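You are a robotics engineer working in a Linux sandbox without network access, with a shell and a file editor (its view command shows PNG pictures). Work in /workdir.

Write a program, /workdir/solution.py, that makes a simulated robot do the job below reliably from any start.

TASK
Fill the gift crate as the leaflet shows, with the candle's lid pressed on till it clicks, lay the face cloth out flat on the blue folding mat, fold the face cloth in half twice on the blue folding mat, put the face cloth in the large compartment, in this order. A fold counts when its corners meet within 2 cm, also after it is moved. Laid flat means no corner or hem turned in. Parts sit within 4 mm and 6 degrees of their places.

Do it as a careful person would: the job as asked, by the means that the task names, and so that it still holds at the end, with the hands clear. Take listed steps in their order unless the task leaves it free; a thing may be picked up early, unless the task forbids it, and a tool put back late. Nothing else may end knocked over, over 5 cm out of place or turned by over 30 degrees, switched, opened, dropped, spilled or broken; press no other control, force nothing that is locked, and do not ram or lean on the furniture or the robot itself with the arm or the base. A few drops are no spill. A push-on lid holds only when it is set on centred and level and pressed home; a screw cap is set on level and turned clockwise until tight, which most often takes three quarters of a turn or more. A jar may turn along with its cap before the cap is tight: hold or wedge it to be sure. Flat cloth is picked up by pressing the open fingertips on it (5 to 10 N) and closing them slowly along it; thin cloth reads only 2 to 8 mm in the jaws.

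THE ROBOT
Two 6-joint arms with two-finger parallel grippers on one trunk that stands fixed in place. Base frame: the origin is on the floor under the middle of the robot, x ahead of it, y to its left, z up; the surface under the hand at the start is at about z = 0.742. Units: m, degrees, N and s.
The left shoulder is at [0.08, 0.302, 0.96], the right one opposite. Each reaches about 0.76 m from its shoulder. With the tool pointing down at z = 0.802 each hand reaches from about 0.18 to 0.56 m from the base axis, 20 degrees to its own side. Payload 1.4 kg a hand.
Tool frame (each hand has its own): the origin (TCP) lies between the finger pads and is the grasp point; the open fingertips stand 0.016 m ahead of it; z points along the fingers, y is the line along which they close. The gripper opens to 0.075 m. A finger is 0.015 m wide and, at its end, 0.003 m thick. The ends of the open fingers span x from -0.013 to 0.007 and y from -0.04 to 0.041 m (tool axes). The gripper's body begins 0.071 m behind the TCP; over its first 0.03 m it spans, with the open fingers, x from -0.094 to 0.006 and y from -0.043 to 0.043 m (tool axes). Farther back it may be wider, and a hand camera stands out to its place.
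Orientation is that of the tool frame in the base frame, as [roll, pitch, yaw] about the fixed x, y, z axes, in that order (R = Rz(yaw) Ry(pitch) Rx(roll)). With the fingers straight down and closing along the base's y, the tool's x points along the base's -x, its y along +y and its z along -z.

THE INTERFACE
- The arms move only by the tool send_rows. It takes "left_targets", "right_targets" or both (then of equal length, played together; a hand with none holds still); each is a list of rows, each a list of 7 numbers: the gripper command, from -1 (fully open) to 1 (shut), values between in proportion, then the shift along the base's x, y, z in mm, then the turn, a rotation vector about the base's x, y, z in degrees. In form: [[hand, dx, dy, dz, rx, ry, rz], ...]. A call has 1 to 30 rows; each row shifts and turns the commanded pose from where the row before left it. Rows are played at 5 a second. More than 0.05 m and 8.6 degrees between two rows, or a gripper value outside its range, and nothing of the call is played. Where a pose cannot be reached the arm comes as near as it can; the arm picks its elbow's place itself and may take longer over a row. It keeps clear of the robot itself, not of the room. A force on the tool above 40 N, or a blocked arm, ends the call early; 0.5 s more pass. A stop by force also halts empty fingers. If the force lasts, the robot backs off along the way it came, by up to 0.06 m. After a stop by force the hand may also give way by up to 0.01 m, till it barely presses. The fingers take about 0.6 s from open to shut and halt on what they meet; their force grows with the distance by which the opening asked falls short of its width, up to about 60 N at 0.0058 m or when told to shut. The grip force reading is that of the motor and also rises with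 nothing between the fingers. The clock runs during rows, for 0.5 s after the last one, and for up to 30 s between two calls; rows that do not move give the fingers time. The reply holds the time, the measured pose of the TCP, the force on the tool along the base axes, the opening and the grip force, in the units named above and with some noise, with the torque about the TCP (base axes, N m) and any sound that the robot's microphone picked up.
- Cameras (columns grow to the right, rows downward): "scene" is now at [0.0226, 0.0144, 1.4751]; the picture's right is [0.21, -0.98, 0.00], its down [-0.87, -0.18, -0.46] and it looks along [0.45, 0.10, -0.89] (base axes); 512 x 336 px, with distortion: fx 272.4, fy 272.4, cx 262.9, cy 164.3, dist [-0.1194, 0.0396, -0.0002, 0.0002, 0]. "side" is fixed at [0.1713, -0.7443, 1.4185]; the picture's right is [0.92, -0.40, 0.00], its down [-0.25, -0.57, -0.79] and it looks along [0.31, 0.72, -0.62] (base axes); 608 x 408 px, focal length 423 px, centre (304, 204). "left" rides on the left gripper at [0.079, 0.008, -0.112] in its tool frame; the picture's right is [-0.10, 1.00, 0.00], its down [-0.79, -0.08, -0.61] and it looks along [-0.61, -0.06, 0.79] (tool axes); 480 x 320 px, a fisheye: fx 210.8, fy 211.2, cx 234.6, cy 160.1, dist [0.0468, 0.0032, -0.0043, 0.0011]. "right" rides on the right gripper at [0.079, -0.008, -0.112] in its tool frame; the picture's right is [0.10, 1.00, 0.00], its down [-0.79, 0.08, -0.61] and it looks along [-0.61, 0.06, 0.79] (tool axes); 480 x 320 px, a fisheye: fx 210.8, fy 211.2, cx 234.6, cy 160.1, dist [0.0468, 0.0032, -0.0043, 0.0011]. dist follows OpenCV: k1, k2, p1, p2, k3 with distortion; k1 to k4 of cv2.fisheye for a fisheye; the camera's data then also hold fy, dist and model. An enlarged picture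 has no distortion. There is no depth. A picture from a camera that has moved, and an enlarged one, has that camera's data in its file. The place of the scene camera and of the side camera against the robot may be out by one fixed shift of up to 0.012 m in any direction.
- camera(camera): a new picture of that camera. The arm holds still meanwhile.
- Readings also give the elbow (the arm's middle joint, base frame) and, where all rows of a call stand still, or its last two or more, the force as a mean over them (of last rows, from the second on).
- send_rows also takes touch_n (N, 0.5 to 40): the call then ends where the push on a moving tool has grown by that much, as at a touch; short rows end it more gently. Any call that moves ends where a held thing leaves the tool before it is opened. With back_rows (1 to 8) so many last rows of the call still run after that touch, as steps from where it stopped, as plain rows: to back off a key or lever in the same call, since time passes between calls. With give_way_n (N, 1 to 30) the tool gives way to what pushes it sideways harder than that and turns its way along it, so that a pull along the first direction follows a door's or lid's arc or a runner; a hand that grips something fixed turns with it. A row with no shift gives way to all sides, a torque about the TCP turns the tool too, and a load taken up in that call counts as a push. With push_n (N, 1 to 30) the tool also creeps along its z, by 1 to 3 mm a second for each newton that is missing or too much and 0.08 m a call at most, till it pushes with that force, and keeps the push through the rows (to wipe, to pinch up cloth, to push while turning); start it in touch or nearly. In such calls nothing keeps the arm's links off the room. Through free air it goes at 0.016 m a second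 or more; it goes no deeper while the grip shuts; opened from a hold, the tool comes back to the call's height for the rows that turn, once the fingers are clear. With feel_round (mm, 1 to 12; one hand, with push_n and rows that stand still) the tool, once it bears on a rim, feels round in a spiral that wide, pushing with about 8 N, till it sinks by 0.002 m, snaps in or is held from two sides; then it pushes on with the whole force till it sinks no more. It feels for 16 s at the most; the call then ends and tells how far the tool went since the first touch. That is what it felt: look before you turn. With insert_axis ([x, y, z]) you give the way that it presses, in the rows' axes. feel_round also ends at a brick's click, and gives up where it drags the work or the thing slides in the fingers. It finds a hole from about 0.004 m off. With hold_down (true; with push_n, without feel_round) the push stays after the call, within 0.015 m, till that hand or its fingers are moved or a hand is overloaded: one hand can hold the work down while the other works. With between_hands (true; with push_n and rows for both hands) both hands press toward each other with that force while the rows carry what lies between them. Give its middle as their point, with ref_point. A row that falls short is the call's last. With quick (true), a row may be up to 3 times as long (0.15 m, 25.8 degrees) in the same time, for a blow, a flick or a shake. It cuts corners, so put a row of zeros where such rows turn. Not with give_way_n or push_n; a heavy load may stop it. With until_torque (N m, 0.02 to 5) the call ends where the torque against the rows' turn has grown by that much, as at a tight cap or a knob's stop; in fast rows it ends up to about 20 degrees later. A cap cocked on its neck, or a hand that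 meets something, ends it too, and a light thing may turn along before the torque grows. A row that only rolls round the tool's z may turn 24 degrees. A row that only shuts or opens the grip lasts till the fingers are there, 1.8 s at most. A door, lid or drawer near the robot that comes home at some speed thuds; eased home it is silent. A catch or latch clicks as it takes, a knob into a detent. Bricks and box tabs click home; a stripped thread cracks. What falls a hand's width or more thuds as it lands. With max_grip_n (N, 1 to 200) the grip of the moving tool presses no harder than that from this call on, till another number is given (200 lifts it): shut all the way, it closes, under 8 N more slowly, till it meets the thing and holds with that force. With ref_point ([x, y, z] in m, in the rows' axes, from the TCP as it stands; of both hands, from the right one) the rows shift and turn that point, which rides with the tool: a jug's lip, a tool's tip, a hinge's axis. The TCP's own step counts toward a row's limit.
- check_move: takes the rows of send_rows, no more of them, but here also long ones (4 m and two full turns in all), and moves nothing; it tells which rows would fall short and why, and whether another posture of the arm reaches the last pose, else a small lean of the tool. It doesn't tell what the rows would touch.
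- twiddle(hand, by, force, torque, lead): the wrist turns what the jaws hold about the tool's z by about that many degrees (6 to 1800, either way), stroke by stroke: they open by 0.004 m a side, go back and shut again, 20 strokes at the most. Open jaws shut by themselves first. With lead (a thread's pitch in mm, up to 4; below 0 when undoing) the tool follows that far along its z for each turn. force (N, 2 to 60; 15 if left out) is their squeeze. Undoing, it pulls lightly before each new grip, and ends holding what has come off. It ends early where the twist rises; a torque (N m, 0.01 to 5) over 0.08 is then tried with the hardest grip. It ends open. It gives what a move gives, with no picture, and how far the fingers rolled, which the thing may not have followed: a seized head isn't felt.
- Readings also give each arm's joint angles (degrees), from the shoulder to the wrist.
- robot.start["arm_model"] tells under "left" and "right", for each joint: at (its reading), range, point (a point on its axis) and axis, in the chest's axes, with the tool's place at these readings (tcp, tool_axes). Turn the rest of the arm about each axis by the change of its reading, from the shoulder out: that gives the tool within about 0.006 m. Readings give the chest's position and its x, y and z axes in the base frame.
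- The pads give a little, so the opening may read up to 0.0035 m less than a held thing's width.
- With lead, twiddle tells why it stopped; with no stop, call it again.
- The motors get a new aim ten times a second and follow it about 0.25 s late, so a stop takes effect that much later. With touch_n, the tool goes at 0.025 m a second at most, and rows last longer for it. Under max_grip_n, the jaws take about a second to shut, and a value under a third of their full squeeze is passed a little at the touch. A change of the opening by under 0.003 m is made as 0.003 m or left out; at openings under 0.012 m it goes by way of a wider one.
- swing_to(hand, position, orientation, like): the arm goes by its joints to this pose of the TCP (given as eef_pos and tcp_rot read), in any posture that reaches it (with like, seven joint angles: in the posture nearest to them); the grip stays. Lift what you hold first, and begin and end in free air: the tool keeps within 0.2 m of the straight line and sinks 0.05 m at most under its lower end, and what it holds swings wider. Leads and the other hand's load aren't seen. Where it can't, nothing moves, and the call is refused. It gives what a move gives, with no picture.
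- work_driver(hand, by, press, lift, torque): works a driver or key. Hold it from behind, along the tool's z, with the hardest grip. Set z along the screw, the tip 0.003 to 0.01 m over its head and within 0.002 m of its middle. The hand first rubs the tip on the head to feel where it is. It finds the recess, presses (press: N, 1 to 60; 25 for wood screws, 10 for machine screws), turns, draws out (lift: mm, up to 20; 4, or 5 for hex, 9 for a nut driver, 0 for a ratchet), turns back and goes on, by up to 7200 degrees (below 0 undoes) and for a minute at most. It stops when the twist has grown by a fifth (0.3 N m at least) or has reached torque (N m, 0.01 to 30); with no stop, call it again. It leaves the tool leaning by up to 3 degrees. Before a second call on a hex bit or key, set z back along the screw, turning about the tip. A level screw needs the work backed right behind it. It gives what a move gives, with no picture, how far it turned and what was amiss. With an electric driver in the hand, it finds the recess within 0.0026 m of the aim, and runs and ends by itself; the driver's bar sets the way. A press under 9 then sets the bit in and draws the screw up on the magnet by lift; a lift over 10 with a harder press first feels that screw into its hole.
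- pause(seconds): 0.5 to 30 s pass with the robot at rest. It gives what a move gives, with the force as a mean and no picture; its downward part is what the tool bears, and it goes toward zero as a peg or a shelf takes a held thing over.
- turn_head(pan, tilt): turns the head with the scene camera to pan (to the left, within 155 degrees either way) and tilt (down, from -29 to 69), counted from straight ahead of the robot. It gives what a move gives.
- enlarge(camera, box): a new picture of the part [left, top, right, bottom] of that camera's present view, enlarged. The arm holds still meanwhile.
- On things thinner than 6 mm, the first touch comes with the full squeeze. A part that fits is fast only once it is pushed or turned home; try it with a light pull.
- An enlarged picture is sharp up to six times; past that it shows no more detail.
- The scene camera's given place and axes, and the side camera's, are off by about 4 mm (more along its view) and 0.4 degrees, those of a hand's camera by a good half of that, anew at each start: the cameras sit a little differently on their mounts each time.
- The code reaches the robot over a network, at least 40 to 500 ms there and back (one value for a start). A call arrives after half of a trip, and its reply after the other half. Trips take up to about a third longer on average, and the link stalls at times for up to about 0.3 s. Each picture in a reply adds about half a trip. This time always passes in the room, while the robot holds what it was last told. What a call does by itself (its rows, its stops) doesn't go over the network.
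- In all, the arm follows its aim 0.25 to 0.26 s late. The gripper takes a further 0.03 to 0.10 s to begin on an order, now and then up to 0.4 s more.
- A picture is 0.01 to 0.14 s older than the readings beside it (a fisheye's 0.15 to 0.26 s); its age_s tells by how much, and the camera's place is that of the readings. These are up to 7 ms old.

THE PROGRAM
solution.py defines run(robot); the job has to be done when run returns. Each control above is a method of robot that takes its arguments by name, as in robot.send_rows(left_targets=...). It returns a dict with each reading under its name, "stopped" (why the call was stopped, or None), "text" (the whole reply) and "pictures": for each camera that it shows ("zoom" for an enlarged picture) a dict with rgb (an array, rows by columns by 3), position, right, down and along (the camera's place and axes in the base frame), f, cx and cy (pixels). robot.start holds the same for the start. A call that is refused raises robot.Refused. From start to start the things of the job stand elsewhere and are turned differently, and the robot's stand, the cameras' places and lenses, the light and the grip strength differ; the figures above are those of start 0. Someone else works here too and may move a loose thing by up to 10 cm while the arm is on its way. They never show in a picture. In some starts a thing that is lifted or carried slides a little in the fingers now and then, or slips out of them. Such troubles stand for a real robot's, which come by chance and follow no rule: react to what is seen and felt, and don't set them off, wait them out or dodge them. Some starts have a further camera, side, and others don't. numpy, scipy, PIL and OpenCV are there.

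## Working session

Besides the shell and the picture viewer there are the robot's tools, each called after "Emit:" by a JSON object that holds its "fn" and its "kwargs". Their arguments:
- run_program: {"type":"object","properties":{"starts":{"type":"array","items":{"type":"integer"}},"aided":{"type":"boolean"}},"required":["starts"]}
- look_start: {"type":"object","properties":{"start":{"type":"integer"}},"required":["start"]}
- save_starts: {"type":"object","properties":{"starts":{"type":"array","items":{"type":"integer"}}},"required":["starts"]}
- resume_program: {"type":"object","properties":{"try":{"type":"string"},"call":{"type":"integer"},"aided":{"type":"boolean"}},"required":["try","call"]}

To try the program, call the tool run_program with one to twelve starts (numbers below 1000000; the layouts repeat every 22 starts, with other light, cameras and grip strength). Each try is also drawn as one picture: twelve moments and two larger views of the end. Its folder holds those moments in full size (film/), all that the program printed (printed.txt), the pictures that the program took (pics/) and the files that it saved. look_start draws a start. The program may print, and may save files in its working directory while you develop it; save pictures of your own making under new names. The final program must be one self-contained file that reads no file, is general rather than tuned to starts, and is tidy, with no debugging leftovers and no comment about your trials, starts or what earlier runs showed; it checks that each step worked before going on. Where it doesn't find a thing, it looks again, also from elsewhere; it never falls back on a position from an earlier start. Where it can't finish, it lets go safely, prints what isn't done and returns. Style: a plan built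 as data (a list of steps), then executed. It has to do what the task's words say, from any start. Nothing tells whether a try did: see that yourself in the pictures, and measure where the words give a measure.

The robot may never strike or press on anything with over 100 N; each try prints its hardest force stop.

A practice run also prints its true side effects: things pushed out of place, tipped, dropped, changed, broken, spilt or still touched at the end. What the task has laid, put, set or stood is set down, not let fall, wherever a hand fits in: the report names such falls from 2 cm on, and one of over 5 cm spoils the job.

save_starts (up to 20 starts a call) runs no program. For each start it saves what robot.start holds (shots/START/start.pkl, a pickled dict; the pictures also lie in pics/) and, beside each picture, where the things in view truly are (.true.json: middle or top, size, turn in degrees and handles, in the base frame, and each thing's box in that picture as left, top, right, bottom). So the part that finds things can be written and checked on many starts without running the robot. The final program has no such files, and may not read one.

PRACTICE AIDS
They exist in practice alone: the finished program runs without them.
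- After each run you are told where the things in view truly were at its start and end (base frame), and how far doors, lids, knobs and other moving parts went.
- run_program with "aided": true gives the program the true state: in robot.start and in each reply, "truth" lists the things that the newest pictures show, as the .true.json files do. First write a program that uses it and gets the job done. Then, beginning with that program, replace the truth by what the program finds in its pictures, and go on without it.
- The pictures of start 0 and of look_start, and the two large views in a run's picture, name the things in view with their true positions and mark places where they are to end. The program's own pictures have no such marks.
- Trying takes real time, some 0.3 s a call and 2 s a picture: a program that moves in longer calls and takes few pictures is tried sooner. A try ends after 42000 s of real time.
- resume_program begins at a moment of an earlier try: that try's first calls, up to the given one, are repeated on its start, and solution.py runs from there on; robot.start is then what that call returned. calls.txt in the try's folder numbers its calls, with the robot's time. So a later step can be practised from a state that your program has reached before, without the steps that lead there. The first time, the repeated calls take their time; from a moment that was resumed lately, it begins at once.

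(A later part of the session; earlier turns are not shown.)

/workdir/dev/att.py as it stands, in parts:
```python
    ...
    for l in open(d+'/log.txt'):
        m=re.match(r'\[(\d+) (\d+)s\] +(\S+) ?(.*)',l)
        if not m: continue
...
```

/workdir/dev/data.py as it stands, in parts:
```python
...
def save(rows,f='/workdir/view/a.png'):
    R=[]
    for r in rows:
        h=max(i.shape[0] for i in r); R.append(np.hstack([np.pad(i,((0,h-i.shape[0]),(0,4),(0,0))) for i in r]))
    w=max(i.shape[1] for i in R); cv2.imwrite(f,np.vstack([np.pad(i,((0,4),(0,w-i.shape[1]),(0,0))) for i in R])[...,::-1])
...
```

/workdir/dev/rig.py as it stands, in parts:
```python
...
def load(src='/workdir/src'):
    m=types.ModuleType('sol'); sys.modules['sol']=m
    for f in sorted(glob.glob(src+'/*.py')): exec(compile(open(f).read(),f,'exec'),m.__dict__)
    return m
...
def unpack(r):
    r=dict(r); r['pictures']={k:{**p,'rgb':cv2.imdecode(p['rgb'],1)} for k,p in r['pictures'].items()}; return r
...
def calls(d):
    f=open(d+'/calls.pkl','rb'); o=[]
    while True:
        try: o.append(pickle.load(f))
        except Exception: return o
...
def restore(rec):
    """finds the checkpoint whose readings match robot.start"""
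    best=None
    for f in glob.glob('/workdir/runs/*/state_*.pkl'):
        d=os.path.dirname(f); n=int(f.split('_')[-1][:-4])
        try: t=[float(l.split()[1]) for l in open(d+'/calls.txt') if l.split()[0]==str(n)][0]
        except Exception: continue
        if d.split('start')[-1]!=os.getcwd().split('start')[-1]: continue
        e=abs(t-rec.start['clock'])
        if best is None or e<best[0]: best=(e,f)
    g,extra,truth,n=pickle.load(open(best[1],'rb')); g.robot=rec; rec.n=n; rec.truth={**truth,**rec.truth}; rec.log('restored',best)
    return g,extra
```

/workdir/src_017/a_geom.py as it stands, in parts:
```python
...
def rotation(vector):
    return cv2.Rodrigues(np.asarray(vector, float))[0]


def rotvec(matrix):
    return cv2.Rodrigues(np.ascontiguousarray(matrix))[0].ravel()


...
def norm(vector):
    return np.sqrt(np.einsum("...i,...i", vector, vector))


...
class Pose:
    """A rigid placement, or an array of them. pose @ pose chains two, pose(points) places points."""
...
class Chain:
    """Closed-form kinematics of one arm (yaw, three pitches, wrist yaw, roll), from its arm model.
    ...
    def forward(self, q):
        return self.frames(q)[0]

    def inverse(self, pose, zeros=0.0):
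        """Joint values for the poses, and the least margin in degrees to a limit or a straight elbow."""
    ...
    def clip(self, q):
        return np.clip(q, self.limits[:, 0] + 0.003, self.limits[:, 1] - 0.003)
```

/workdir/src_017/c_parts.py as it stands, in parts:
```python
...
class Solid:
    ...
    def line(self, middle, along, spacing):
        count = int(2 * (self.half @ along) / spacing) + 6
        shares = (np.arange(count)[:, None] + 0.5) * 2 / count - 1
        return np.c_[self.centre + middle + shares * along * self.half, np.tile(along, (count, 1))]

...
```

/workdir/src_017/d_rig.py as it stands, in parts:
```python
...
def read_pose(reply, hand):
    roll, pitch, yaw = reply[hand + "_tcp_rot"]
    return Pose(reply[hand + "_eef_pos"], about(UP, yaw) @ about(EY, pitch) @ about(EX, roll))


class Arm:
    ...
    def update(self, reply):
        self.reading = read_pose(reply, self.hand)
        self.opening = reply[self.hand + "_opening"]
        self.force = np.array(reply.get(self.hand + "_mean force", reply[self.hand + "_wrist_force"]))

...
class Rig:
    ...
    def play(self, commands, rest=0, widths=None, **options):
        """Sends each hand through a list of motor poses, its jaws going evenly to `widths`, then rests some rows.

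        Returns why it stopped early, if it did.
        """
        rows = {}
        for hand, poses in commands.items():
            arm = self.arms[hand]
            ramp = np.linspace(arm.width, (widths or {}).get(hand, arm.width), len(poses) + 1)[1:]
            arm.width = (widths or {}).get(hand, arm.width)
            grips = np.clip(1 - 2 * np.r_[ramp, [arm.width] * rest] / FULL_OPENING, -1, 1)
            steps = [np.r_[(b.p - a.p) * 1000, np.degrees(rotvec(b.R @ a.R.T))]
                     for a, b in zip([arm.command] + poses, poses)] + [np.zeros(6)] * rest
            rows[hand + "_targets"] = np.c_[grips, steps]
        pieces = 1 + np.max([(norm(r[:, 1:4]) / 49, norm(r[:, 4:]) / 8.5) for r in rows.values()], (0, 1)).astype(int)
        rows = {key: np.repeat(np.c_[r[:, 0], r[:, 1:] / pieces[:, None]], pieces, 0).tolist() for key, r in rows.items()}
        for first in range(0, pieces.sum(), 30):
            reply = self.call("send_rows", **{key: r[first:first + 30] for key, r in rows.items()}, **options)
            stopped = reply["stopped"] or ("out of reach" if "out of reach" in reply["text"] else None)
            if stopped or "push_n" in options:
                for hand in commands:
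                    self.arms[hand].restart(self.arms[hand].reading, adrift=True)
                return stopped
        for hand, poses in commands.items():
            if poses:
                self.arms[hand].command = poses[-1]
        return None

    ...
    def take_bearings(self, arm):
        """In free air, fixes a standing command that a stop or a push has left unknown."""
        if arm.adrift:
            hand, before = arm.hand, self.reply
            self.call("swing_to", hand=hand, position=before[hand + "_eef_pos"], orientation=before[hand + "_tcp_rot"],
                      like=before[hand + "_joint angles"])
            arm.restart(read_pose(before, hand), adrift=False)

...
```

```bash
cd /workdir/dev; cat > jl.py <<'E'
"""jl.py 017_82 from to [hand]: joint readings per call"""
from rig import *
d='/workdir/runs/'+sys.argv[1].replace('_','_start'); h=sys.argv[4] if len(sys.argv)>4 else 'right'
for n,k,r in calls(d):
    if int(sys.argv[2])<=r['n']<=int(sys.argv[3]) and h+'_eef_pos' in r:
        rows=np.array(k.get(h+'_targets',[[0]*7]))
        print(r['n'],n,len(rows),rows[:,1:].sum(0).round(1),r[h+'_joint angles'],r[h+'_eef_pos'],np.round(r[h+'_wrist_force']))
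E
python3 jl.py 017_82 232 246; python3 jl.py 017_65 315 330
```

```text
233 send_rows 6 [  3.1   0.1 -28.1   0.8  -0.1   1.1] [37.1, 32.2, 0.0, 119.1, 4.7, 91.1, -0.6] [0.3719, -0.0689, 0.7597] [-2. -1.  2.]
234 send_rows 1 [0. 0. 0. 0. 0. 0.] [37.1, 32.4, 0.0, 118.9, 4.7, 91.0, -0.6] [0.3727, -0.0683, 0.7598] [-3. -1.  2.]
235 send_rows 25 [ 206.2 -380.4   78.5    5.   -10.6 -101.1] [-13.8, 46.3, 0.0, 74.6, 31.5, 107.2, 46.8] [0.5776, -0.4462, 0.8396] [ 0. -0.  2.]
237 send_rows 4 [ -2.6   1.3 -12.8   1.9   1.5   0.6] [-14.3, 48.1, 0.0, 73.7, 31.6, 106.2, 46.8] [0.5775, -0.4479, 0.8279] [-4.  1.  1.]
239 send_rows 4 [-2.   0.7 -2.  -0.6  0.4 -0. ] [-14.1, 48.1, 0.0, 74.3, 31.6, 106.3, 46.8] [0.5746, -0.4451, 0.8243] [-1.  0.  1.]
241 send_rows 4 [  4.9 -10.5   0.8  -0.8   0.5   0.6] [-14.8, 49.5, 0.0, 71.5, 32.1, 106.4, 45.6] [0.5815, -0.4552, 0.8264] [-5.  1. -0.]
242 pause 1 [0 0 0 0 0 0] [-14.8, 49.6, 0.0, 71.4, 32.2, 106.4, 45.6] [0.5814, -0.4554, 0.8264] [-4.  1. -1.]
244 send_rows 13 [  6.2   5.1 -12.2  -0.2  12.1   0.4] [-13.3, 67.2, 0.0, 37.4, 59.6, 110.2, 45.3] [0.59, -0.4537, 0.8178] [-6.  1.  5.]
246 send_rows 5 [ 6.4 -0.3  6.1 -5.1 -5.4 -0.9] [-12.0, 60.2, 0.0, 51.9, 48.5, 114.3, 45.8] [0.5889, -0.4528, 0.8194] [4. 0. 5.]
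315 send_rows 22 [ 219.5 -426.6   84.1    9.8   -8.3  -89.8] [-12.1, 44.4, 0.0, 73.1, 34.7, 97.2, 39.4] [0.5823, -0.4052, 0.8582] [-2. -0.  0.]
317 send_rows 4 [ -2.4   1.6 -11.3   1.5   2.3   1.8] [-12.5, 46.5, 0.0, 71.6, 35.6, 96.2, 38.8] [0.5818, -0.4062, 0.8467] [-4.  0.  0.]
319 send_rows 4 [ 5.   3.8  5.5 -0.4 -1.8  0.5] [-12.1, 46.3, 0.0, 72.3, 34.8, 96.1, 38.9] [0.5829, -0.4023, 0.846] [ 3. -1. -0.]
321 send_rows 12 [  5.1  -0.8 -23.3  -0.1  13.9  -1.6] [-10.9, 67.1, 0.0, 34.3, 62.7, 99.5, 39.5] [0.5993, -0.4042, 0.8309] [-5.  1.  1.]
323 send_rows 3 [-0.1 -1.1 16.   1.  -0.2 -0.2] [-11.3, 68.2, 0.0, 29.5, 68.6, 98.7, 39.5] [0.5902, -0.4038, 0.8407] [ 0. -0. -2.]
325 send_rows 9 [ -1.7  -0.1   7.4  -1.9 -17.6  -0. ] [-12.0, 44.0, 0.0, 77.5, 28.1, 97.1, 39.7] [0.587, -0.4042, 0.8469] [ 4. -0. -1.]
326 pause 1 [0 0 0 0 0 0] [-12.0, 43.9, 0.0, 78.0, 27.7, 97.0, 39.7] [0.586, -0.4041, 0.8455] [ 4. -1. -1.]
328 send_rows 4 [-12.6  -1.3  -7.6   0.6   5.1   1.2] [-12.3, 45.1, 0.0, 75.1, 33.0, 96.9, 39.0] [0.5774, -0.4049, 0.8431] [-4.  1. -0.]
330 send_rows 12 [  8.8   2.5 -17.3  -0.6  11.8  -1.2] [-10.8, 61.6, 0.0, 45.8, 56.4, 99.8, 39.5] [0.5894, -0.4021, 0.8277] [-6. -0. -0.]
```

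```bash
cd /workdir; awk '$1=="r"{printf "%s%s%s %5.2f %5.2f %5.2f | %4.1f %4.1f %4.1f\n",($3>0?"+":"-"),($4>0?"+":"-"),($5>0?"+":"-"),$9,$10,$11,$20,$21,$22}' runs/017_start82/lags.txt | tail -32 | paste - -; grep -n "  ! " runs/017_start82/log.txt | cut -c1-200 | head; grep -n "class Chain" -A62 src/a_geom.py
```

```text
+-+ -0.03  0.41  0.03 | -0.4  0.5 -0.2	++-  0.20 -0.18 -0.24 | -0.2  0.6 -2.2
+--  0.17  0.20 -0.73 |  0.8 -0.0  1.0	+--  0.68 -0.69 -0.48 | -0.7  0.1  1.3
++-  0.19  0.10 -0.68 | -1.8 -0.1 -1.4	++-  0.15  0.33 -0.59 |  0.1  1.3 -0.0
-+- -0.21  0.08 -0.79 | -1.0  0.9  0.2	+--  0.85 -1.18  0.09 |  0.4  1.2  0.9
++-  0.40 -0.04 -0.79 | -1.5 -1.0 -0.7	+-- -0.01  0.25  0.14 |  4.4 -0.4  0.1
-+- -0.76  0.83 -1.15 | -0.0  0.2 -1.2	++-  0.01  0.29 -0.85 | -0.1 -0.6 -1.3
++-  0.35 -0.41 -0.55 | -1.5 -0.1 -1.7	-+- -0.55  0.22 -0.83 | -0.8  0.8 -1.9
++-  0.46  0.05 -0.94 | -1.9  0.4  0.2	++-  0.75 -1.36  0.00 | -1.9 -1.2 -3.0
+--  0.56 -0.70 -0.19 |  0.3  0.2 -0.5	-+- -0.00 -0.78 -0.22 | -0.9  0.7 -0.8
++- -0.03  0.41 -0.71 | -0.8  2.8 -1.0	++-  1.03 -1.65  0.14 | -2.7  1.4 -2.0
+-+  1.02 -1.54  1.08 | -2.3  0.4 -0.7	++-  0.18  0.04 -0.93 | -2.6  0.3 -2.4
++-  1.00 -1.45 -0.10 | -2.5  1.1 -1.6	-+- -0.18 -0.59 -0.54 | -2.0  0.4 -1.8
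-+- -0.27 -0.34 -0.72 | -1.8  0.8 -1.6	-+- -0.04 -0.82 -0.40 | -1.9  0.0 -1.5
++-  0.16 -0.06 -0.63 | -1.5  1.0 -1.5	++-  0.76 -1.04 -0.04 | -2.0  0.3 -1.2
+-+  0.75 -1.10  0.80 | -2.9  0.7 -1.7	+++  0.69 -1.23  0.65 | -5.0  1.1 -4.0
+-+  1.06 -1.82  1.56 | -3.3  0.8 -2.5	-++  0.44 -1.76  1.28 | -3.4  0.7 -1.6
141:class Chain:
142-    """Closed-form kinematics of one arm (yaw, three pitches, wrist yaw, roll), from its arm model.
143-
144-    Joint values are in radians, counted from the posture in which the model was given.
145-    """
146-
147-    STRAIGHT = np.cos(np.radians(15))
148-
149-    def __init__(self, model, chest):
150-        used = [i for i, axis in enumerate(model["axis"]) if norm(axis) > 0.5]
151-        self.axes = unit(np.array(model["axis"])[used])
152-        self.points = np.array(model["point"])[used] + chest
153-        self.tool = Pose(np.array(model["tcp"]) + chest, orthonormal(np.array(model["tool_axes"]).T))
154-        self.limits = np.radians(np.array(model["range"])[used] - np.array(model["at"])[used, None])
155-        self.base = self.points[0]
156-        self.side = unit(at_height(self.axes[1], 0))
157-        self.axes[1:4] = self.side
158-        self.axes[5] = self.tool.R[:, 2] * np.sign(self.axes[5] @ self.tool.R[:, 2])
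159-        self.out = np.cross(self.side, UP)
160-        roll_axis = self.tool.R[:, 2]
161-        wrist = self.points[5] + roll_axis * ((self.points[4] - self.points[5]) @ roll_axis)
162-        wrist -= self.side * ((wrist - self.base) @ self.side)
163-        self.points[4:] = wrist
164-        self.wrist = self.tool.local(wrist)
165-        flat = (self.points[1:5] - self.base) @ (UP + 1j * self.out)
166-        self.shoulder, self.links = flat[0], np.diff(flat)
167-
168-    def frames(self, q):
169-        """The tool's pose, and a point and the direction of each joint's axis."""
170-        R, t = np.eye(3), np.zeros(3)
171-        points, axes = np.empty((6, 3)), np.empty((6, 3))
172-        for i in range(6):
173-            points[i], axes[i] = R @ self.points[i] + t, R @ self.axes[i]
174-            R = R @ rotation(self.axes[i] * q[i])
175-            t = points[i] - R @ self.points[i]
176-        return Pose(t, R) @ self.tool, points, axes
177-
178-    def forward(self, q):
179-        return self.frames(q)[0]
180-
181-    def inverse(self, pose, zeros=0.0):
182-        """Joint values for the poses, and the least margin in degrees to a limit or a straight elbow."""
183-        wrist = pose.R @ self.wrist + pose.p - self.base
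184-        out = unit(wrist * (1, 1, 0))
185-        side, plane, first_plane = np.cross(UP, out), UP + 1j * out, UP + 1j * self.out
186-        x, y, z = np.moveaxis(pose.R, -1, 0)
187-        x0, y0, z0 = self.tool.R.T
188-        pitch = np.angle(dot(z, plane) / (z0 @ first_plane))
189-        span = dot(wrist, plane) - self.shoulder - self.links[2] * np.exp(1j * pitch)
190-        upper, fore = np.abs(self.links[:2])
191-        cosine = (abs(span) ** 2 - upper ** 2 - fore ** 2) / (2 * upper * fore)
192-        bend = np.arccos(np.clip(cosine, -1, self.STRAIGHT))
193-        lift = np.angle(span) - np.angle(upper + fore * np.exp(1j * bend))
194-        shoulder = lift - np.angle(self.links[0])
195-        elbow = lift + bend - np.angle(self.links[1]) - shoulder
196-        hinge0 = self.axes[4]
197-        hinge = (np.conj((hinge0 @ first_plane) * np.exp(1j * pitch))[..., None] * plane).real
198-        q = np.stack([np.arctan2(out @ self.side, out @ self.out) * self.axes[0, 2],
199-                      shoulder, elbow, pitch - shoulder - elbow,
200-                      (np.arcsin(np.clip(dot(z, side), -1, 1)) - np.arcsin(z0 @ self.side))
201-                      * np.sign(np.cross(hinge0, z0) @ self.side),
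202-                      np.angle((hinge0 @ (x0 + 1j * y0)) / dot(hinge, x + 1j * y)) * np.sign(self.axes[5] @ z0)], -1)
203-        q = q - zeros
```

```bash
cd /workdir/dev; cat > lagfit.py <<'E'
from rig import *
S=load()
out=[]
for d in sorted(glob.glob('/workdir/runs/017_start*')):
    f=open(d+'/calls.pkl','rb'); st=unpack(pickle.load(f)[2]); a=S.Arm('right',st); cmd=a.reading; ok=True; before=st
    while True:
        try: n,k,r=pickle.load(f)
        except Exception: break
        if n=='swing_to' and k['hand']=='right': cmd=S.read_pose({'right_eef_pos':k['position'],'right_tcp_rot':k['orientation']},'right'); ok=True
        if n=='send_rows' and 'right_targets' in k:
            qs=[a.chain.inverse(cmd)[0]]
            for row in np.array(k['right_targets']):
                cmd=S.Pose(cmd.p+row[1:4]/1000,S.rotation(np.radians(row[4:]))@cmd.R); qs.append(a.chain.inverse(cmd)[0])
            if r['stopped'] or 'push_n' in k or 'out of reach' in r['text']: ok=False
            if ok and abs(r['right_wrist_force'][2])<4:
                rd=S.read_pose(r,'right'); q=a.chain.inverse(rd)[0]; qs=np.degrees(qs)
                out.append((int(d.split('start')[1]),r['n'],*np.delete(r['right_joint angles'],2),*(qs[-1]-np.degrees(q)),*(qs[-1]-qs[max(0,len(qs)-4)]),*((cmd.p-rd.p)*1000)))
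np.save('lagfit.npy',np.array(out))
E
python3 lagfit.py; python3 - <<'E'
import numpy as np
A=np.load('/workdir/dev/lagfit.npy')
for s in np.unique(A[:,0]):
    B=A[A[:,0]==s]
    print(int(s),' | '.join('%5.2f±%.2f'%(np.median(B[m,10]),B[m,10].std()) if m.any() else '     -    ' for m in [(B[:,4]>=a)&(B[:,4]<b) for a,b in((0,50),(50,70),(70,85),(85,100),(100,120),(120,170))]))
B=A[A[:,0]==82]; B=B[(B[:,4]<85)]
print(' '.join('%d:%.0f/%.1f/%.1f'%(b[1],b[4],b[16],b[10]) for b in B))
E
```

```text
44 -0.94±0.33 | -0.02±0.42 |  0.04±0.26 |  0.04±0.34 |  0.00±0.32 |  0.09±0.18
48  1.11±0.46 | -0.25±0.45 | -0.14±0.44 | -0.15±0.35 | -0.10±0.31 |      -    
49  0.26±0.54 |  0.05±0.31 | -0.17±0.30 | -0.04±0.33 | -0.09±0.27 | -0.07±0.30
52  0.09±0.00 | -0.29±0.40 | -0.09±0.30 | -0.16±0.36 | -0.09±0.25 | -0.10±0.18
54 -0.41±0.89 | -0.07±0.35 | -0.17±0.58 | -0.45±0.40 |  0.18±0.36 | -0.23±0.25
63  0.44±0.54 |  0.03±0.43 |  0.03±0.22 |  0.17±0.29 | -0.07±0.35 |  0.14±0.22
65  1.01±1.03 |  0.58±0.44 |  0.56±0.51 |  0.32±0.41 |  0.31±0.43 |  0.29±0.20
79 -0.68±0.03 | -0.58±0.49 | -0.35±0.24 | -0.42±0.00 |  0.05±0.37 |      -    
82 -0.65±0.64 | -1.49±0.78 | -0.13±0.67 | -0.36±0.48 | -0.27±0.27 |  0.07±0.16
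86 -0.08±0.15 | -0.42±0.55 | -0.16±0.30 | -0.57±0.68 |  0.12±0.30 |      -    
89 -0.25±0.77 |  0.15±0.51 |  0.14±0.34 |  0.13±0.34 | -0.07±0.37 | -0.00±0.18
105  0.08±0.69 | -0.07±0.32 | -0.14±0.32 |  0.16±0.28 |  0.08±0.26 | -0.07±0.21
8:81/-0.3/-0.0 11:74/-0.7/-0.5 14:79/0.4/0.4 24:72/-1.4/-0.0 26:75/0.4/-0.1 27:75/0.0/0.3 28:46/-0.3/0.4 31:48/0.3/-0.2 34:49/-1.6/-0.4 37:52/1.3/-0.1 40:52/0.0/-0.0 41:49/-3.9/-0.5 45:47/-0.3/0.2 47:47/-0.2/-0.4 48:72/1.2/0.0 51:35/-1.7/-0.7 53:38/0.1/-1.2 54:38/0.0/-1.1 60:78/-3.6/-0.1 65:37/0.8/0.1 67:36/-0.3/-1.2 69:38/-0.3/-0.5 73:43/0.0/-0.2 74:40/-3.4/-0.8 94:45/-0.1/0.2 96:51/1.1/0.8 121:35/0.2/-0.4 123:40/0.9/0.2 148:38/0.3/-1.4 150:36/-0.2/-0.7 152:37/0.3/-0.8 177:47/1.1/-1.7 179:46/-0.3/-1.6 204:40/0.5/-1.5 206:44/0.8/-0.6 208:44/0.2/-0.4 210:45/0.1/-0.8 235:75/0.4/-1.1 237:74/-0.2/-1.1 239:74/0.4/-1.2 241:72/-1.0/-1.8 248:53/0.0/-1.2 249:50/-3.4/-1.5 250:53/0.2/-1.8 254:53/0.0/-1.4 255:49/-4.9/-2.1 278:57/-7.6/-1.7 282:57/-16.6/-1.2 307:56/-7.6/-1.0 311:56/-16.6/-0.9 337:58/-7.6/-2.3 341:57/-16.6/-1.9 365:57/-7.6/-1.2 369:58/-16.6/-2.2 393:57/-7.6/-1.4 397:57/-16.6/-1.8 423:57/-7.6/-2.0 427:58/-16.6/-2.6 452:57/-7.6/-1.0 456:57/-16.6/-1.5 480:57/-7.6/-1.3 484:57/-16.6/-1.9 508:57/-7.6/-1.8 512:58/-16.6/-2.5
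```

```bash
cd /workdir/dev; python3 - <<'E'
import numpy as np, cv2
A=np.load('lagfit.npy'); im=np.full((12*70,1000,3),255,np.uint8)
for i,s in enumerate(np.unique(A[:,0])):
    B=A[A[:,0]==s]; y0=i*70+35; cv2.line(im,(0,y0),(1000,y0),(200,200,200)); cv2.putText(im,str(int(s)),(2,y0-15),0,.5,(0,0,0))
    for j,c in enumerate([(0,0,255),(0,160,0),(255,0,0)]):
        v=np.convolve(B[:,20+j],np.ones(7)/7,'same')
        cv2.polylines(im,[np.int32(np.c_[B[:,1]*2.8,y0-7*v])],False,c,1,cv2.LINE_AA)
cv2.imwrite('../view/a.png',im)
E
```

```text
(no output)
```

View /workdir/view/a.png

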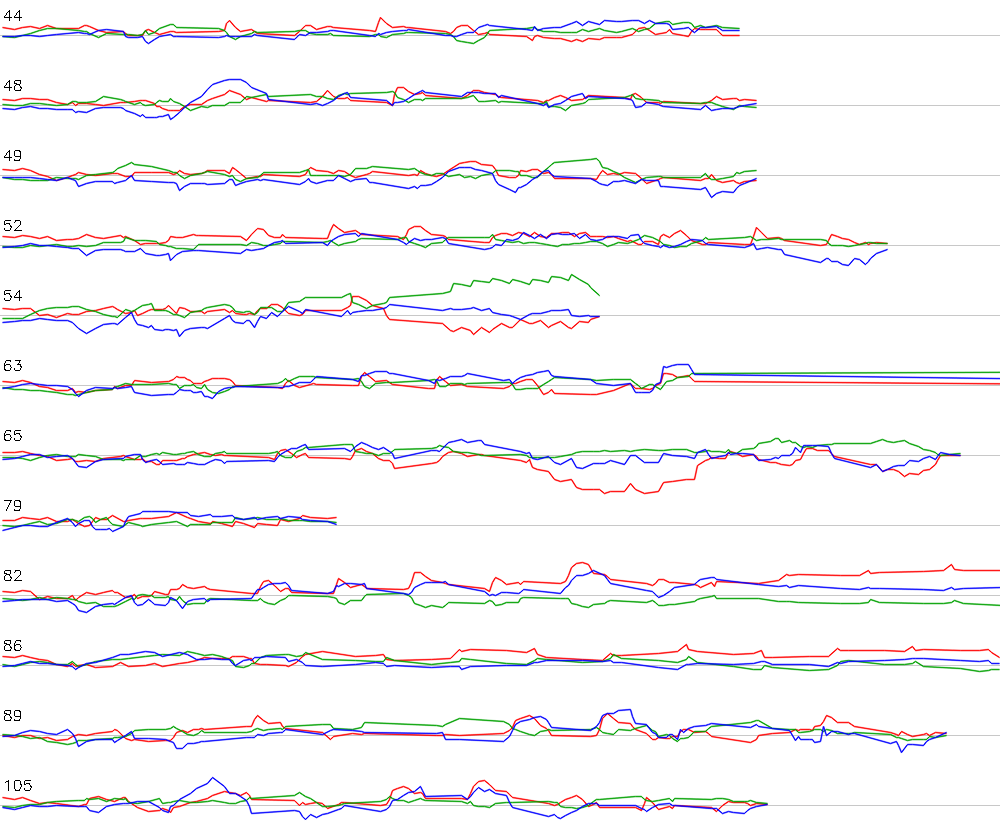

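```bash
cd /workdir/dev; python3 - <<'E'
from rig import *
S=load()
for s in (54,82,86):
    d='/workdir/runs/017_start%d'%s
    f=open(d+'/calls.pkl','rb'); st=unpack(pickle.load(f)[2]); a=S.Arm('right',st); C=[]
    while True:
        try: n,k,r=pickle.load(f)
        except Exception: break
        r.pop('pictures'); C.append((n,k,r))
    for dec in (9,2,1):
        cmd=a.reading; ok=True; out=[]
        for n,k,r in C:
            if n=='swing_to' and k['hand']=='right': cmd=S.read_pose({'right_eef_pos':k['position'],'right_tcp_rot':k['orientation']},'right'); ok=True
            if n=='send_rows' and 'right_targets' in k:
                for row in np.array(k['right_targets']).round(dec):
                    cmd=S.Pose(cmd.p+row[1:4]/1000,S.rotation(np.radians(row[4:]))@cmd.R)
                if r['stopped'] or 'push_n' in k or 'out of reach' in r['text']: ok=False
                rd=S.read_pose(r,'right')
                if ok and rd.p[1]<-.45 and rd.p[2]>.92: out.append((r['n'],*((cmd.p-rd.p)*1000),*np.degrees(S.rotvec(cmd.R@rd.R.T))))
        out=np.array(out); print(s,dec,' | '.join(' '.join('%.1f'%x for x in np.mean(c,0)) for c in np.array_split(out,4)))
E
```

```text
54 9 28.0 1.5 2.0 0.2 0.3 -0.3 1.0 | 121.0 -2.5 6.2 1.0 1.1 0.2 1.2 | 179.5 -3.4 6.7 0.6 1.6 0.2 1.3 | 204.0 -2.8 8.2 -0.4 1.5 0.2 1.4
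54 2 28.0 1.4 2.0 0.2 0.2 -0.3 1.0 | 121.0 -2.5 6.2 1.1 1.0 0.2 1.2 | 179.5 -3.4 6.6 0.7 1.4 0.3 1.3 | 204.0 -2.7 8.1 -0.3 1.3 0.3 1.3
54 1 28.0 1.1 1.6 0.6 0.4 0.1 0.9 | 121.0 -3.0 5.5 1.3 1.1 0.7 1.8 | 179.5 -4.4 5.3 1.2 1.0 0.2 2.0 | 204.0 -4.3 7.2 0.5 0.6 0.2 2.6
82 9 72.8 -1.2 0.8 0.1 0.5 0.0 1.6 | 264.4 1.8 -1.2 1.5 -0.0 -0.6 1.4 | 378.0 5.0 -2.3 1.7 -0.4 -1.3 1.2 | 477.1 5.3 -2.3 2.3 -0.4 -1.3 1.3
82 2 72.8 -1.3 0.8 0.0 0.5 0.1 1.5 | 264.4 1.7 -1.3 1.5 0.0 -0.4 1.5 | 378.0 4.8 -2.3 1.7 -0.4 -1.2 1.3 | 477.1 5.2 -2.2 2.2 -0.4 -1.2 1.5
82 1 72.8 -1.3 1.5 0.1 0.9 0.3 1.7 | 264.4 0.2 0.0 0.0 0.7 -0.2 1.9 | 378.0 2.9 -1.7 -0.2 1.2 -0.8 0.6 | 477.1 2.9 -1.9 -0.0 2.2 -0.6 -0.2
86 9 76.7 1.6 0.9 0.9 0.2 -0.8 0.9 | 179.5 3.1 -0.4 0.8 -0.2 -1.0 0.9 | 260.5 3.8 -1.5 0.8 -0.3 -1.1 1.2 | 333.8 3.4 -1.2 1.1 -0.4 -1.1 1.4
86 2 76.7 1.6 1.0 0.9 0.2 -0.8 0.9 | 179.5 3.0 -0.5 0.8 -0.2 -1.0 0.9 | 260.5 3.7 -1.6 0.8 -0.3 -1.1 1.3 | 333.8 3.3 -1.4 1.0 -0.3 -1.0 1.4
86 1 76.7 1.6 0.7 0.6 0.5 -1.0 0.3 | 179.5 2.9 -0.5 0.4 0.2 -0.2 -0.3 | 260.5 3.3 -1.4 0.1 0.8 0.5 -1.0 | 333.8 2.7 -0.9 0.3 1.5 1.3 -1.8
```

```bash
cd /workdir
cd dev; cat > lagfit.py <<'E'
from rig import *
S=load(); D={}
for d in sorted(glob.glob('/workdir/runs/017_start*')):
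    f=open(d+'/calls.pkl','rb'); st=unpack(pickle.load(f)[2]); C=[]
    while True:
        try: n,k,r=pickle.load(f)
        except Exception: break
        r.pop('pictures'); C.append((n,k,r))
    for h in('right','left'):
        a=S.Arm(h,st); cmd=a.reading; ev=[]; reset=0
        for n,k,r in C:
            if n=='swing_to' and k['hand']==h: cmd=S.read_pose({h+'_eef_pos':k['position'],h+'_tcp_rot':k['orientation']},h); reset+=1
            if n=='send_rows' and h+'_targets' in k:
                for row in np.array(k[h+'_targets']): cmd=S.Pose(cmd.p+row[1:4]/1000,S.rotation(np.radians(row[4:]))@cmd.R)
            if h+'_eef_pos' in r:
                rd=S.read_pose(r,h); ev.append((r['n'],reset,cmd,rd,np.degrees(a.chain.inverse(cmd)[0]-a.chain.inverse(rd)[0])))
        L=np.array([e[4] for e in ev]); out=[]
        for l in open(d+'/lags.txt'):
            if l[0]!=h[0]: continue
            v=np.array(l.split()[1:],float); e=np.abs(L-v[6:12]).max(1); i=e.argmin()
            if e[i]<.01: out.append((ev[i][0],ev[i][1],ev[i][2].p,ev[i][2].R,ev[i][3].p,ev[i][3].R,v[:6].astype(int)))
        D[d.split('start')[1],h]=(st['arm_model'][h],st['chest position'],out)
pickle.dump(D,open('lagfit.pkl','wb')); print({k:len(v[2]) for k,v in D.items()})
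E
python3 lagfit.py; cat > lagev.py <<'E'
from rig import *
S=load(); D=pickle.load(open('lagfit.pkl','rb'))
def ev(g,gl,clip=.003,sym=False,gc=.02):
    E={}
    for key,(m,c,out) in D.items():
        ch=S.Chain(m,np.array(c)); lags=np.outer([0,1,-1],S.FRICTION_LAG); dp=np.zeros(3); dR=np.eye(3); rs=0; e=[]
        for n,reset,cp,cR,rp,rR,sense in out:
            if reset!=rs: dp=np.zeros(3); dR=np.eye(3); rs=reset
            cmd=S.Pose(cp+dp,cR@dR); qc=ch.inverse(cmd)[0]; r=qc-ch.inverse(S.Pose(rp,rR))[0]-lags[sense,range(6)]
            e.append((ch.forward(qc-lags[sense,range(6)]).p-rp)*1000)
            new=ch.forward(qc-g*np.clip(r,-gc,gc)); dp=new.p-cp; dR=cR.T@new.R
            u=gl*np.clip(r,-clip,clip); lags[sense,range(6)]+=u
            if sym: lags[-sense,range(6)]-=u
        E[key]=np.array(e)
    return ' '.join('%s rms %s p95 %.1f'%(h,np.sqrt((A**2).mean(0)).round(2),np.percentile(S.norm(A[:,:2]),95)) for h in('right','left') for A in[np.concatenate([v for k,v in E.items() if k[1]==h and len(v)])])
if __name__=='__main__':
  for a in [(0,0),(0,.25),(.2,0),(.3,0),(.45,0),(.6,0),(.3,.1),(.3,.1,.003,True),(.45,.1,.003,True),(.45,.2,.003,True),(.45,.2,.003,True,.01)]: print(a,ev(*a))
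E
python3 lagev.py
```

```text
{('105', 'right'): 37, ('105', 'left'): 12, ('44', 'right'): 34, ('44', 'left'): 10, ('48', 'right'): 36, ('48', 'left'): 12, ('49', 'right'): 35, ('49', 'left'): 8, ('52', 'right'): 39, ('52', 'left'): 12, ('54', 'right'): 20, ('54', 'left'): 3, ('63', 'right'): 33, ('63', 'left'): 11, ('65', 'right'): 33, ('65', 'left'): 10, ('79', 'right'): 14, ('79', 'left'): 0, ('82', 'right'): 23, ('82', 'left'): 12, ('86', 'right'): 16, ('86', 'left'): 0, ('89', 'right'): 36, ('89', 'left'): 16}
(0, 0) right rms [1.45 0.99 1.72] p95 3.4 left rms [1.2  1.33 1.64] p95 3.4
(0, 0.25) right rms [1.29 0.87 1.34] p95 2.9 left rms [1.17 1.12 1.5 ] p95 3.1
(0.2, 0) right rms [1.34 0.88 1.38] p95 3.0 left rms [1.26 0.94 1.34] p95 2.6
(0.3, 0) right rms [1.35 0.88 1.39] p95 3.1 left rms [1.3  0.94 1.35] p95 2.6
(0.45, 0) right rms [1.4  0.9  1.43] p95 3.2 left rms [1.38 0.96 1.42] p95 2.8
(0.6, 0) right rms [1.46 0.93 1.48] p95 3.3 left rms [1.49 1.01 1.51] p95 3.0
(0.3, 0.1) right rms [1.27 0.83 1.29] p95 2.9 left rms [1.25 0.94 1.35] p95 2.7
(0.3, 0.1, 0.003, True) right rms [1.22 0.82 1.26] p95 2.7 left rms [1.23 0.96 1.34] p95 2.9
(0.45, 0.1, 0.003, True) right rms [1.26 0.85 1.3 ] p95 2.9 left rms [1.29 0.98 1.38] p95 2.8
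(0.45, 0.2, 0.003, True) right rms [1.23 0.86 1.3 ] p95 2.8 left rms [1.26 1.02 1.38] p95 2.8
(0.45, 0.2, 0.003, True, 0.01) right rms [1.29 0.89 1.34] p95 2.9 left rms [1.27 0.97 1.42] p95 2.9
```

```bash
cd /workdir; cat > dev/ent.py <<'E'
"""ent.py 017_52 part: per entry: estimated / true offset before it, hand's offset after it"""
import sys,re,numpy as np
num=lambda s:np.array(s.split(),float)
for a in sys.argv[1:]:
    run,name=a.split(':'); cur=None; err={}; seat=0; print('==',a)
    for l in open('/workdir/runs/%s/log.txt'%run.replace('_','_start')):
        m=re.match(r'\[(\d+) (\d+)s\] +(\S+) ?(.*)',l)
        if not m: continue
        if m[3]=='PACK': cur=m[4]
        if not cur or not cur.startswith(name): continue
        if m[3]=='PICK' and 'True' in l: print('  ',re.sub(r' w .*','',m[4]))
        if m[3]=='SEAT': seat=1; z0=None
        if m[3] in('LET_GO','PRINT'): seat=0
        if not seat: continue
        if m[3]=='track': err[m[4].startswith(cur)]=(num(re.search(r'err \[(.*?)\]',l)[1]),re.search(r'q (\S+)',l)[1][1:],re.search(r'lean (\S+)',l)[1])
        if m[3]=='rel': rel=num(re.search(r'\[(.*?)\]',m[4])[1])
        if m[3]=='guide':
            z=float(re.search(r'z (\S+)',m[4])[1]); off=num(re.search(r'off \[(.*?)\]',l)[1])
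            if z0 is None: z0=z; low=0
            if z<z0-.008 and not low: print('  ',m[1],'rel',rel[:2],'seen-true',(err[True][0]-err[False][0]).round(1),'q',err[True][1],err[False][1],err[True][2],'off',last,'>',off,'Fz',num(re.search(r'F \[(.*?)\]',l)[1])[2])
            low=z<z0-.008; last=off
E
python3 dev/ent.py 017_44:bath 017_52:cand 017_65:cand 017_49:lot 017_49:sho 017_49:bath 017_48:ins 017_105:ins | sed -E 's/ +/ /g; s/\[ /[/g; s/ \]/]/g; s/([ [-])0\./\1./g'
```

```text
== 017_44:bath
 bath salts right hd 50 tilt 30 -> hd 59 tilt 30 tip [1.7 . 47.]
 196 rel [-1.4 -1.2] seen-true [-.8 -2.4 2.5] q .83 .83 18.2/20 off [-.1 -.6 -.8] > [-6.4 -.1 5.6] Fz 14.0
 202 rel [-3.4 .3] seen-true [.1 -2.5 2.2] q .84 .82 18.2/20 off [-.7 -.9 -.4] > [-6.2 -.4 5.9] Fz 12.0
 212 rel [-3.2 -1.1] seen-true [-.3 -2.8 2.6] q .84 .82 18.6/20 off [-.7 -.5 -1.3] > [-5.7 .5 5.7] Fz 13.0
 218 rel [-1.5 .6] seen-true [.2 -2.8 2.] q .84 .80 18.3/20 off [-.2 -.6 -.4] > [-6.2 .1 5.8] Fz 13.0
 224 rel [-4.5 -.4] seen-true [.4 -2.1 2.] q .84 .81 18.6/20 off [-.7 -.3 -.5] > [-4.8 -.2 5.6] Fz 14.0
 234 rel [-5.9 -1.6] seen-true [-.6 -2.5 2.4] q .82 .82 19.4/22 off [-3.5 -.8 -3.1] > [-2.5 .9 1.7] Fz 2.0
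== 017_52:cand
 candle right hd 50 tilt 30 -> hd -0 tilt 29 tip [1.7 . 28.]
 185 rel [-2.4 .2] seen-true [.7 . -.5] q .86 .84 19.0/20 off [-.7 -.3 .7] > [-1.6 -. 3.4] Fz 2.0
 191 rel [-3.7 -.2] seen-true [.2 .7 .5] q .87 .76 19.4/20 off [. -.4 -.1] > [-2. -.4 3.1] Fz 3.0
 197 rel [-2. -1.5] seen-true [1.7 .2 .4] q .84 .86 18.4/19 off [-.2 -.4 -.5] > [-1.3 .7 3.7] Fz 2.0
 205 rel [-.8 .3] seen-true [.1 .3 -.1] q .83 .86 18.8/20 off [.5 -.3 -1.4] > [-2.5 -.2 3.1] Fz 2.0
 213 rel [-4.6 -.5] seen-true [.4 .6 .2] q .85 .87 19.1/20 off [-1.7 -.1 -1.5] > [-1.1 .8 3.6] Fz 1.0
 219 rel [-.5 -1.3] seen-true [.6 .5 .8] q .84 .85 18.0/19 off [.1 .3 -.2] > [-2.5 .4 3.8] Fz 3.0
 candle right hd 40 tilt 29 -> hd 29 tilt 29 tip [1.7 . 28.]
 241 rel [-1.7 .] seen-true [.3 1. .9] q .86 .83 18.5/19 off [-.3 -. -.3] > [-2.5 2.4 3.2] Fz -1.0
 247 rel [-3.1 .8] seen-true [1.9 . 1.] q .83 .77 18.7/19 off [-.5 -.3 -.1] > [-1.2 1.2 3.6] Fz 2.0
== 017_65:cand
 candle right hd 40 tilt 35 -> hd -0 tilt 35 tip [2.7 . 28.]
 194 rel [-1.6 .7] seen-true [1. 8.3 -3.8] q .88 .42 18.0/19 off [.9 .8 2.2] > [8. -.2 13.5] Fz 14.0
 202 rel [-2.1 .3] seen-true [-.8 7.2 -3.6] q .87 .26 18.1/19 off [.2 .3 .9] > [6.8 -1.3 13.3] Fz 13.0
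 210 rel [-2.4 -1.4] seen-true [.7 1.6 -3.7] q .89 .33 18.2/19 off [-.3 -.3 1.3] > [8. -1.9 13.4] Fz 12.0
 221 rel [-1.3 1.] seen-true [4.7 2.6 -3.4] q .89 .19 18.3/19 off [.1 . -.] > [7.8 -1.6 13.7] Fz 12.0
 233 rel [1.4 -1.4] seen-true [.6 3.3 -5.6] q .89 .32 17.4/18 off [4.3 -.7 4.6] > [7.1 -1.7 13.4] Fz 12.0
 243 rel [-1.3 -.9] seen-true [6.9 .3 -2.8] q .88 .37 18.6/19 off [2.8 -.4 1.9] > [5.4 -1.7 9.2] Fz 6.0
 candle right hd 40 tilt 40 -> hd -10 tilt 40 tip [3.6 . 28.]
 265 rel [-1.5 -.5] seen-true [.2 .2 -.1] q .88 .70 18.2/19 off [.5 -.1 -2.2] > [-3.3 .2 1.3] Fz 2.0
== 017_49:lot
 lotion right hd 40 tilt 30 -> hd -0 tilt 30 tip [1.7 . 70.5]
 115 rel [-2.4 .6] seen-true [-.5 -.8 1.4] q .81 .88 18.4/20 off [-1.6 .4 .3] > [2.3 -. 3.7] Fz 4.0
 121 rel [-3.2 .4] seen-true [.3 -.9 .3] q .79 .86 20.0/21 off [-.6 .3 -.8] > [2. .2 4.6] Fz 3.0
 127 rel [-2.5 -.] seen-true [-.1 .4 .5] q .77 .90 19.9/20 off [-.9 .1 -.5] > [-3.3 -.2 -.2] Fz -1.0
== 017_49:sho
 shower gel right hd 40 tilt 30 -> hd -12 tilt 30 tip [1.7 . 70.5]
 154 rel [-2.2 -.1] seen-true [-.6 .3 2.2] q .79 .74 17.9/20 off [-.7 -.2 .7] > [4.1 -.5 4.9] Fz 3.0
 160 rel [-2.5 -.3] seen-true [.4 -1. -.8] q .82 .71 18.3/19 off [-.6 .1 -1.3] > [1.7 -2. 3.6] Fz 2.0
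 172 rel [-3.5 -1.6] seen-true [1.9 -1.3 -.5] q .74 .49 18.0/16 off [-1.8 . -1.4] > [-2.3 .4 -4.9] Fz 1.0
== 017_49:bath
 bath salts right hd 40 tilt 36 -> hd 50 tilt 35 tip [2.7 . 47.]
 219 rel [-1.5 .3] seen-true [-.9 -.6 .9] q .82 .85 17.8/19 off [.3 -.5 -1.] > [. 1.2 4.6] Fz .0
 225 rel [-1.2 1.] seen-true [-.3 -.4 1.1] q .77 .73 18.6/19 off [.6 -.5 .8] > [-2.7 3.2 5.1] Fz 6.0
 231 rel [-1.6 -.8] seen-true [-.6 .9 1.] q .68 .76 18.6/19 off [-. -.3 .5] > [-.7 1.7 3.8] Fz -.0
== 017_48:ins
 insert right hd 150 tilt 10 -> hd -0 tilt 10 tip [-8. -2.1 16.]
 70 rel [3.3 -1.8] seen-true [-.6 .3 -.4] q .95 .79 5.1/5 off [2.8 1.5 2.] > [-2.8 -1.5 7.1] Fz 9.0
 78 rel [-.5 -2.8] seen-true [-.2 .5 -.5] q .91 .80 5.4/5 off [-.3 .3 -1.9] > [-3. -2.1 7.4] Fz 11.0
 84 rel [-.5 -4.8] seen-true [-.2 .4 .1] q .90 .83 5.1/5 off [-1.1 -1.1 -1.6] > [-2.6 -2.8 6.6] Fz 10.0
 90 rel [-.3 -2.4] seen-true [. .8 .] q .91 .78 5.0/5 off [-1.4 .2 -.7] > [-1.5 -1.7 -1.1] Fz -1.0
== 017_105:ins
 insert right hd 30 tilt 9 -> hd -0 tilt 10 tip [-8. -2.1 16.]
 66 rel [1. -3.1] seen-true [.2 .7 .] q .95 .77 5.1/5 off [.7 .1 -.7] > [-1.5 -1.8 5.8] Fz 10.0
 72 rel [. -2.3] seen-true [.3 1.5 -.2] q .92 .81 5.2/5 off [.2 .3 -1.5] > [-2.5 -1.4 7.] Fz 11.0
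 78 rel [-.6 -3.9] seen-true [-.3 .9 -1.] q .89 .77 5.1/5 off [-.7 . -1.] > [-2.6 -2. 7.5] Fz 10.0
 84 rel [-.5 -1.9] seen-true [.7 .9 .1] q .90 .76 5.2/5 off [-1.3 .1 -1.1] > [-1.7 -1.3 -1.9] Fz -2.0
```

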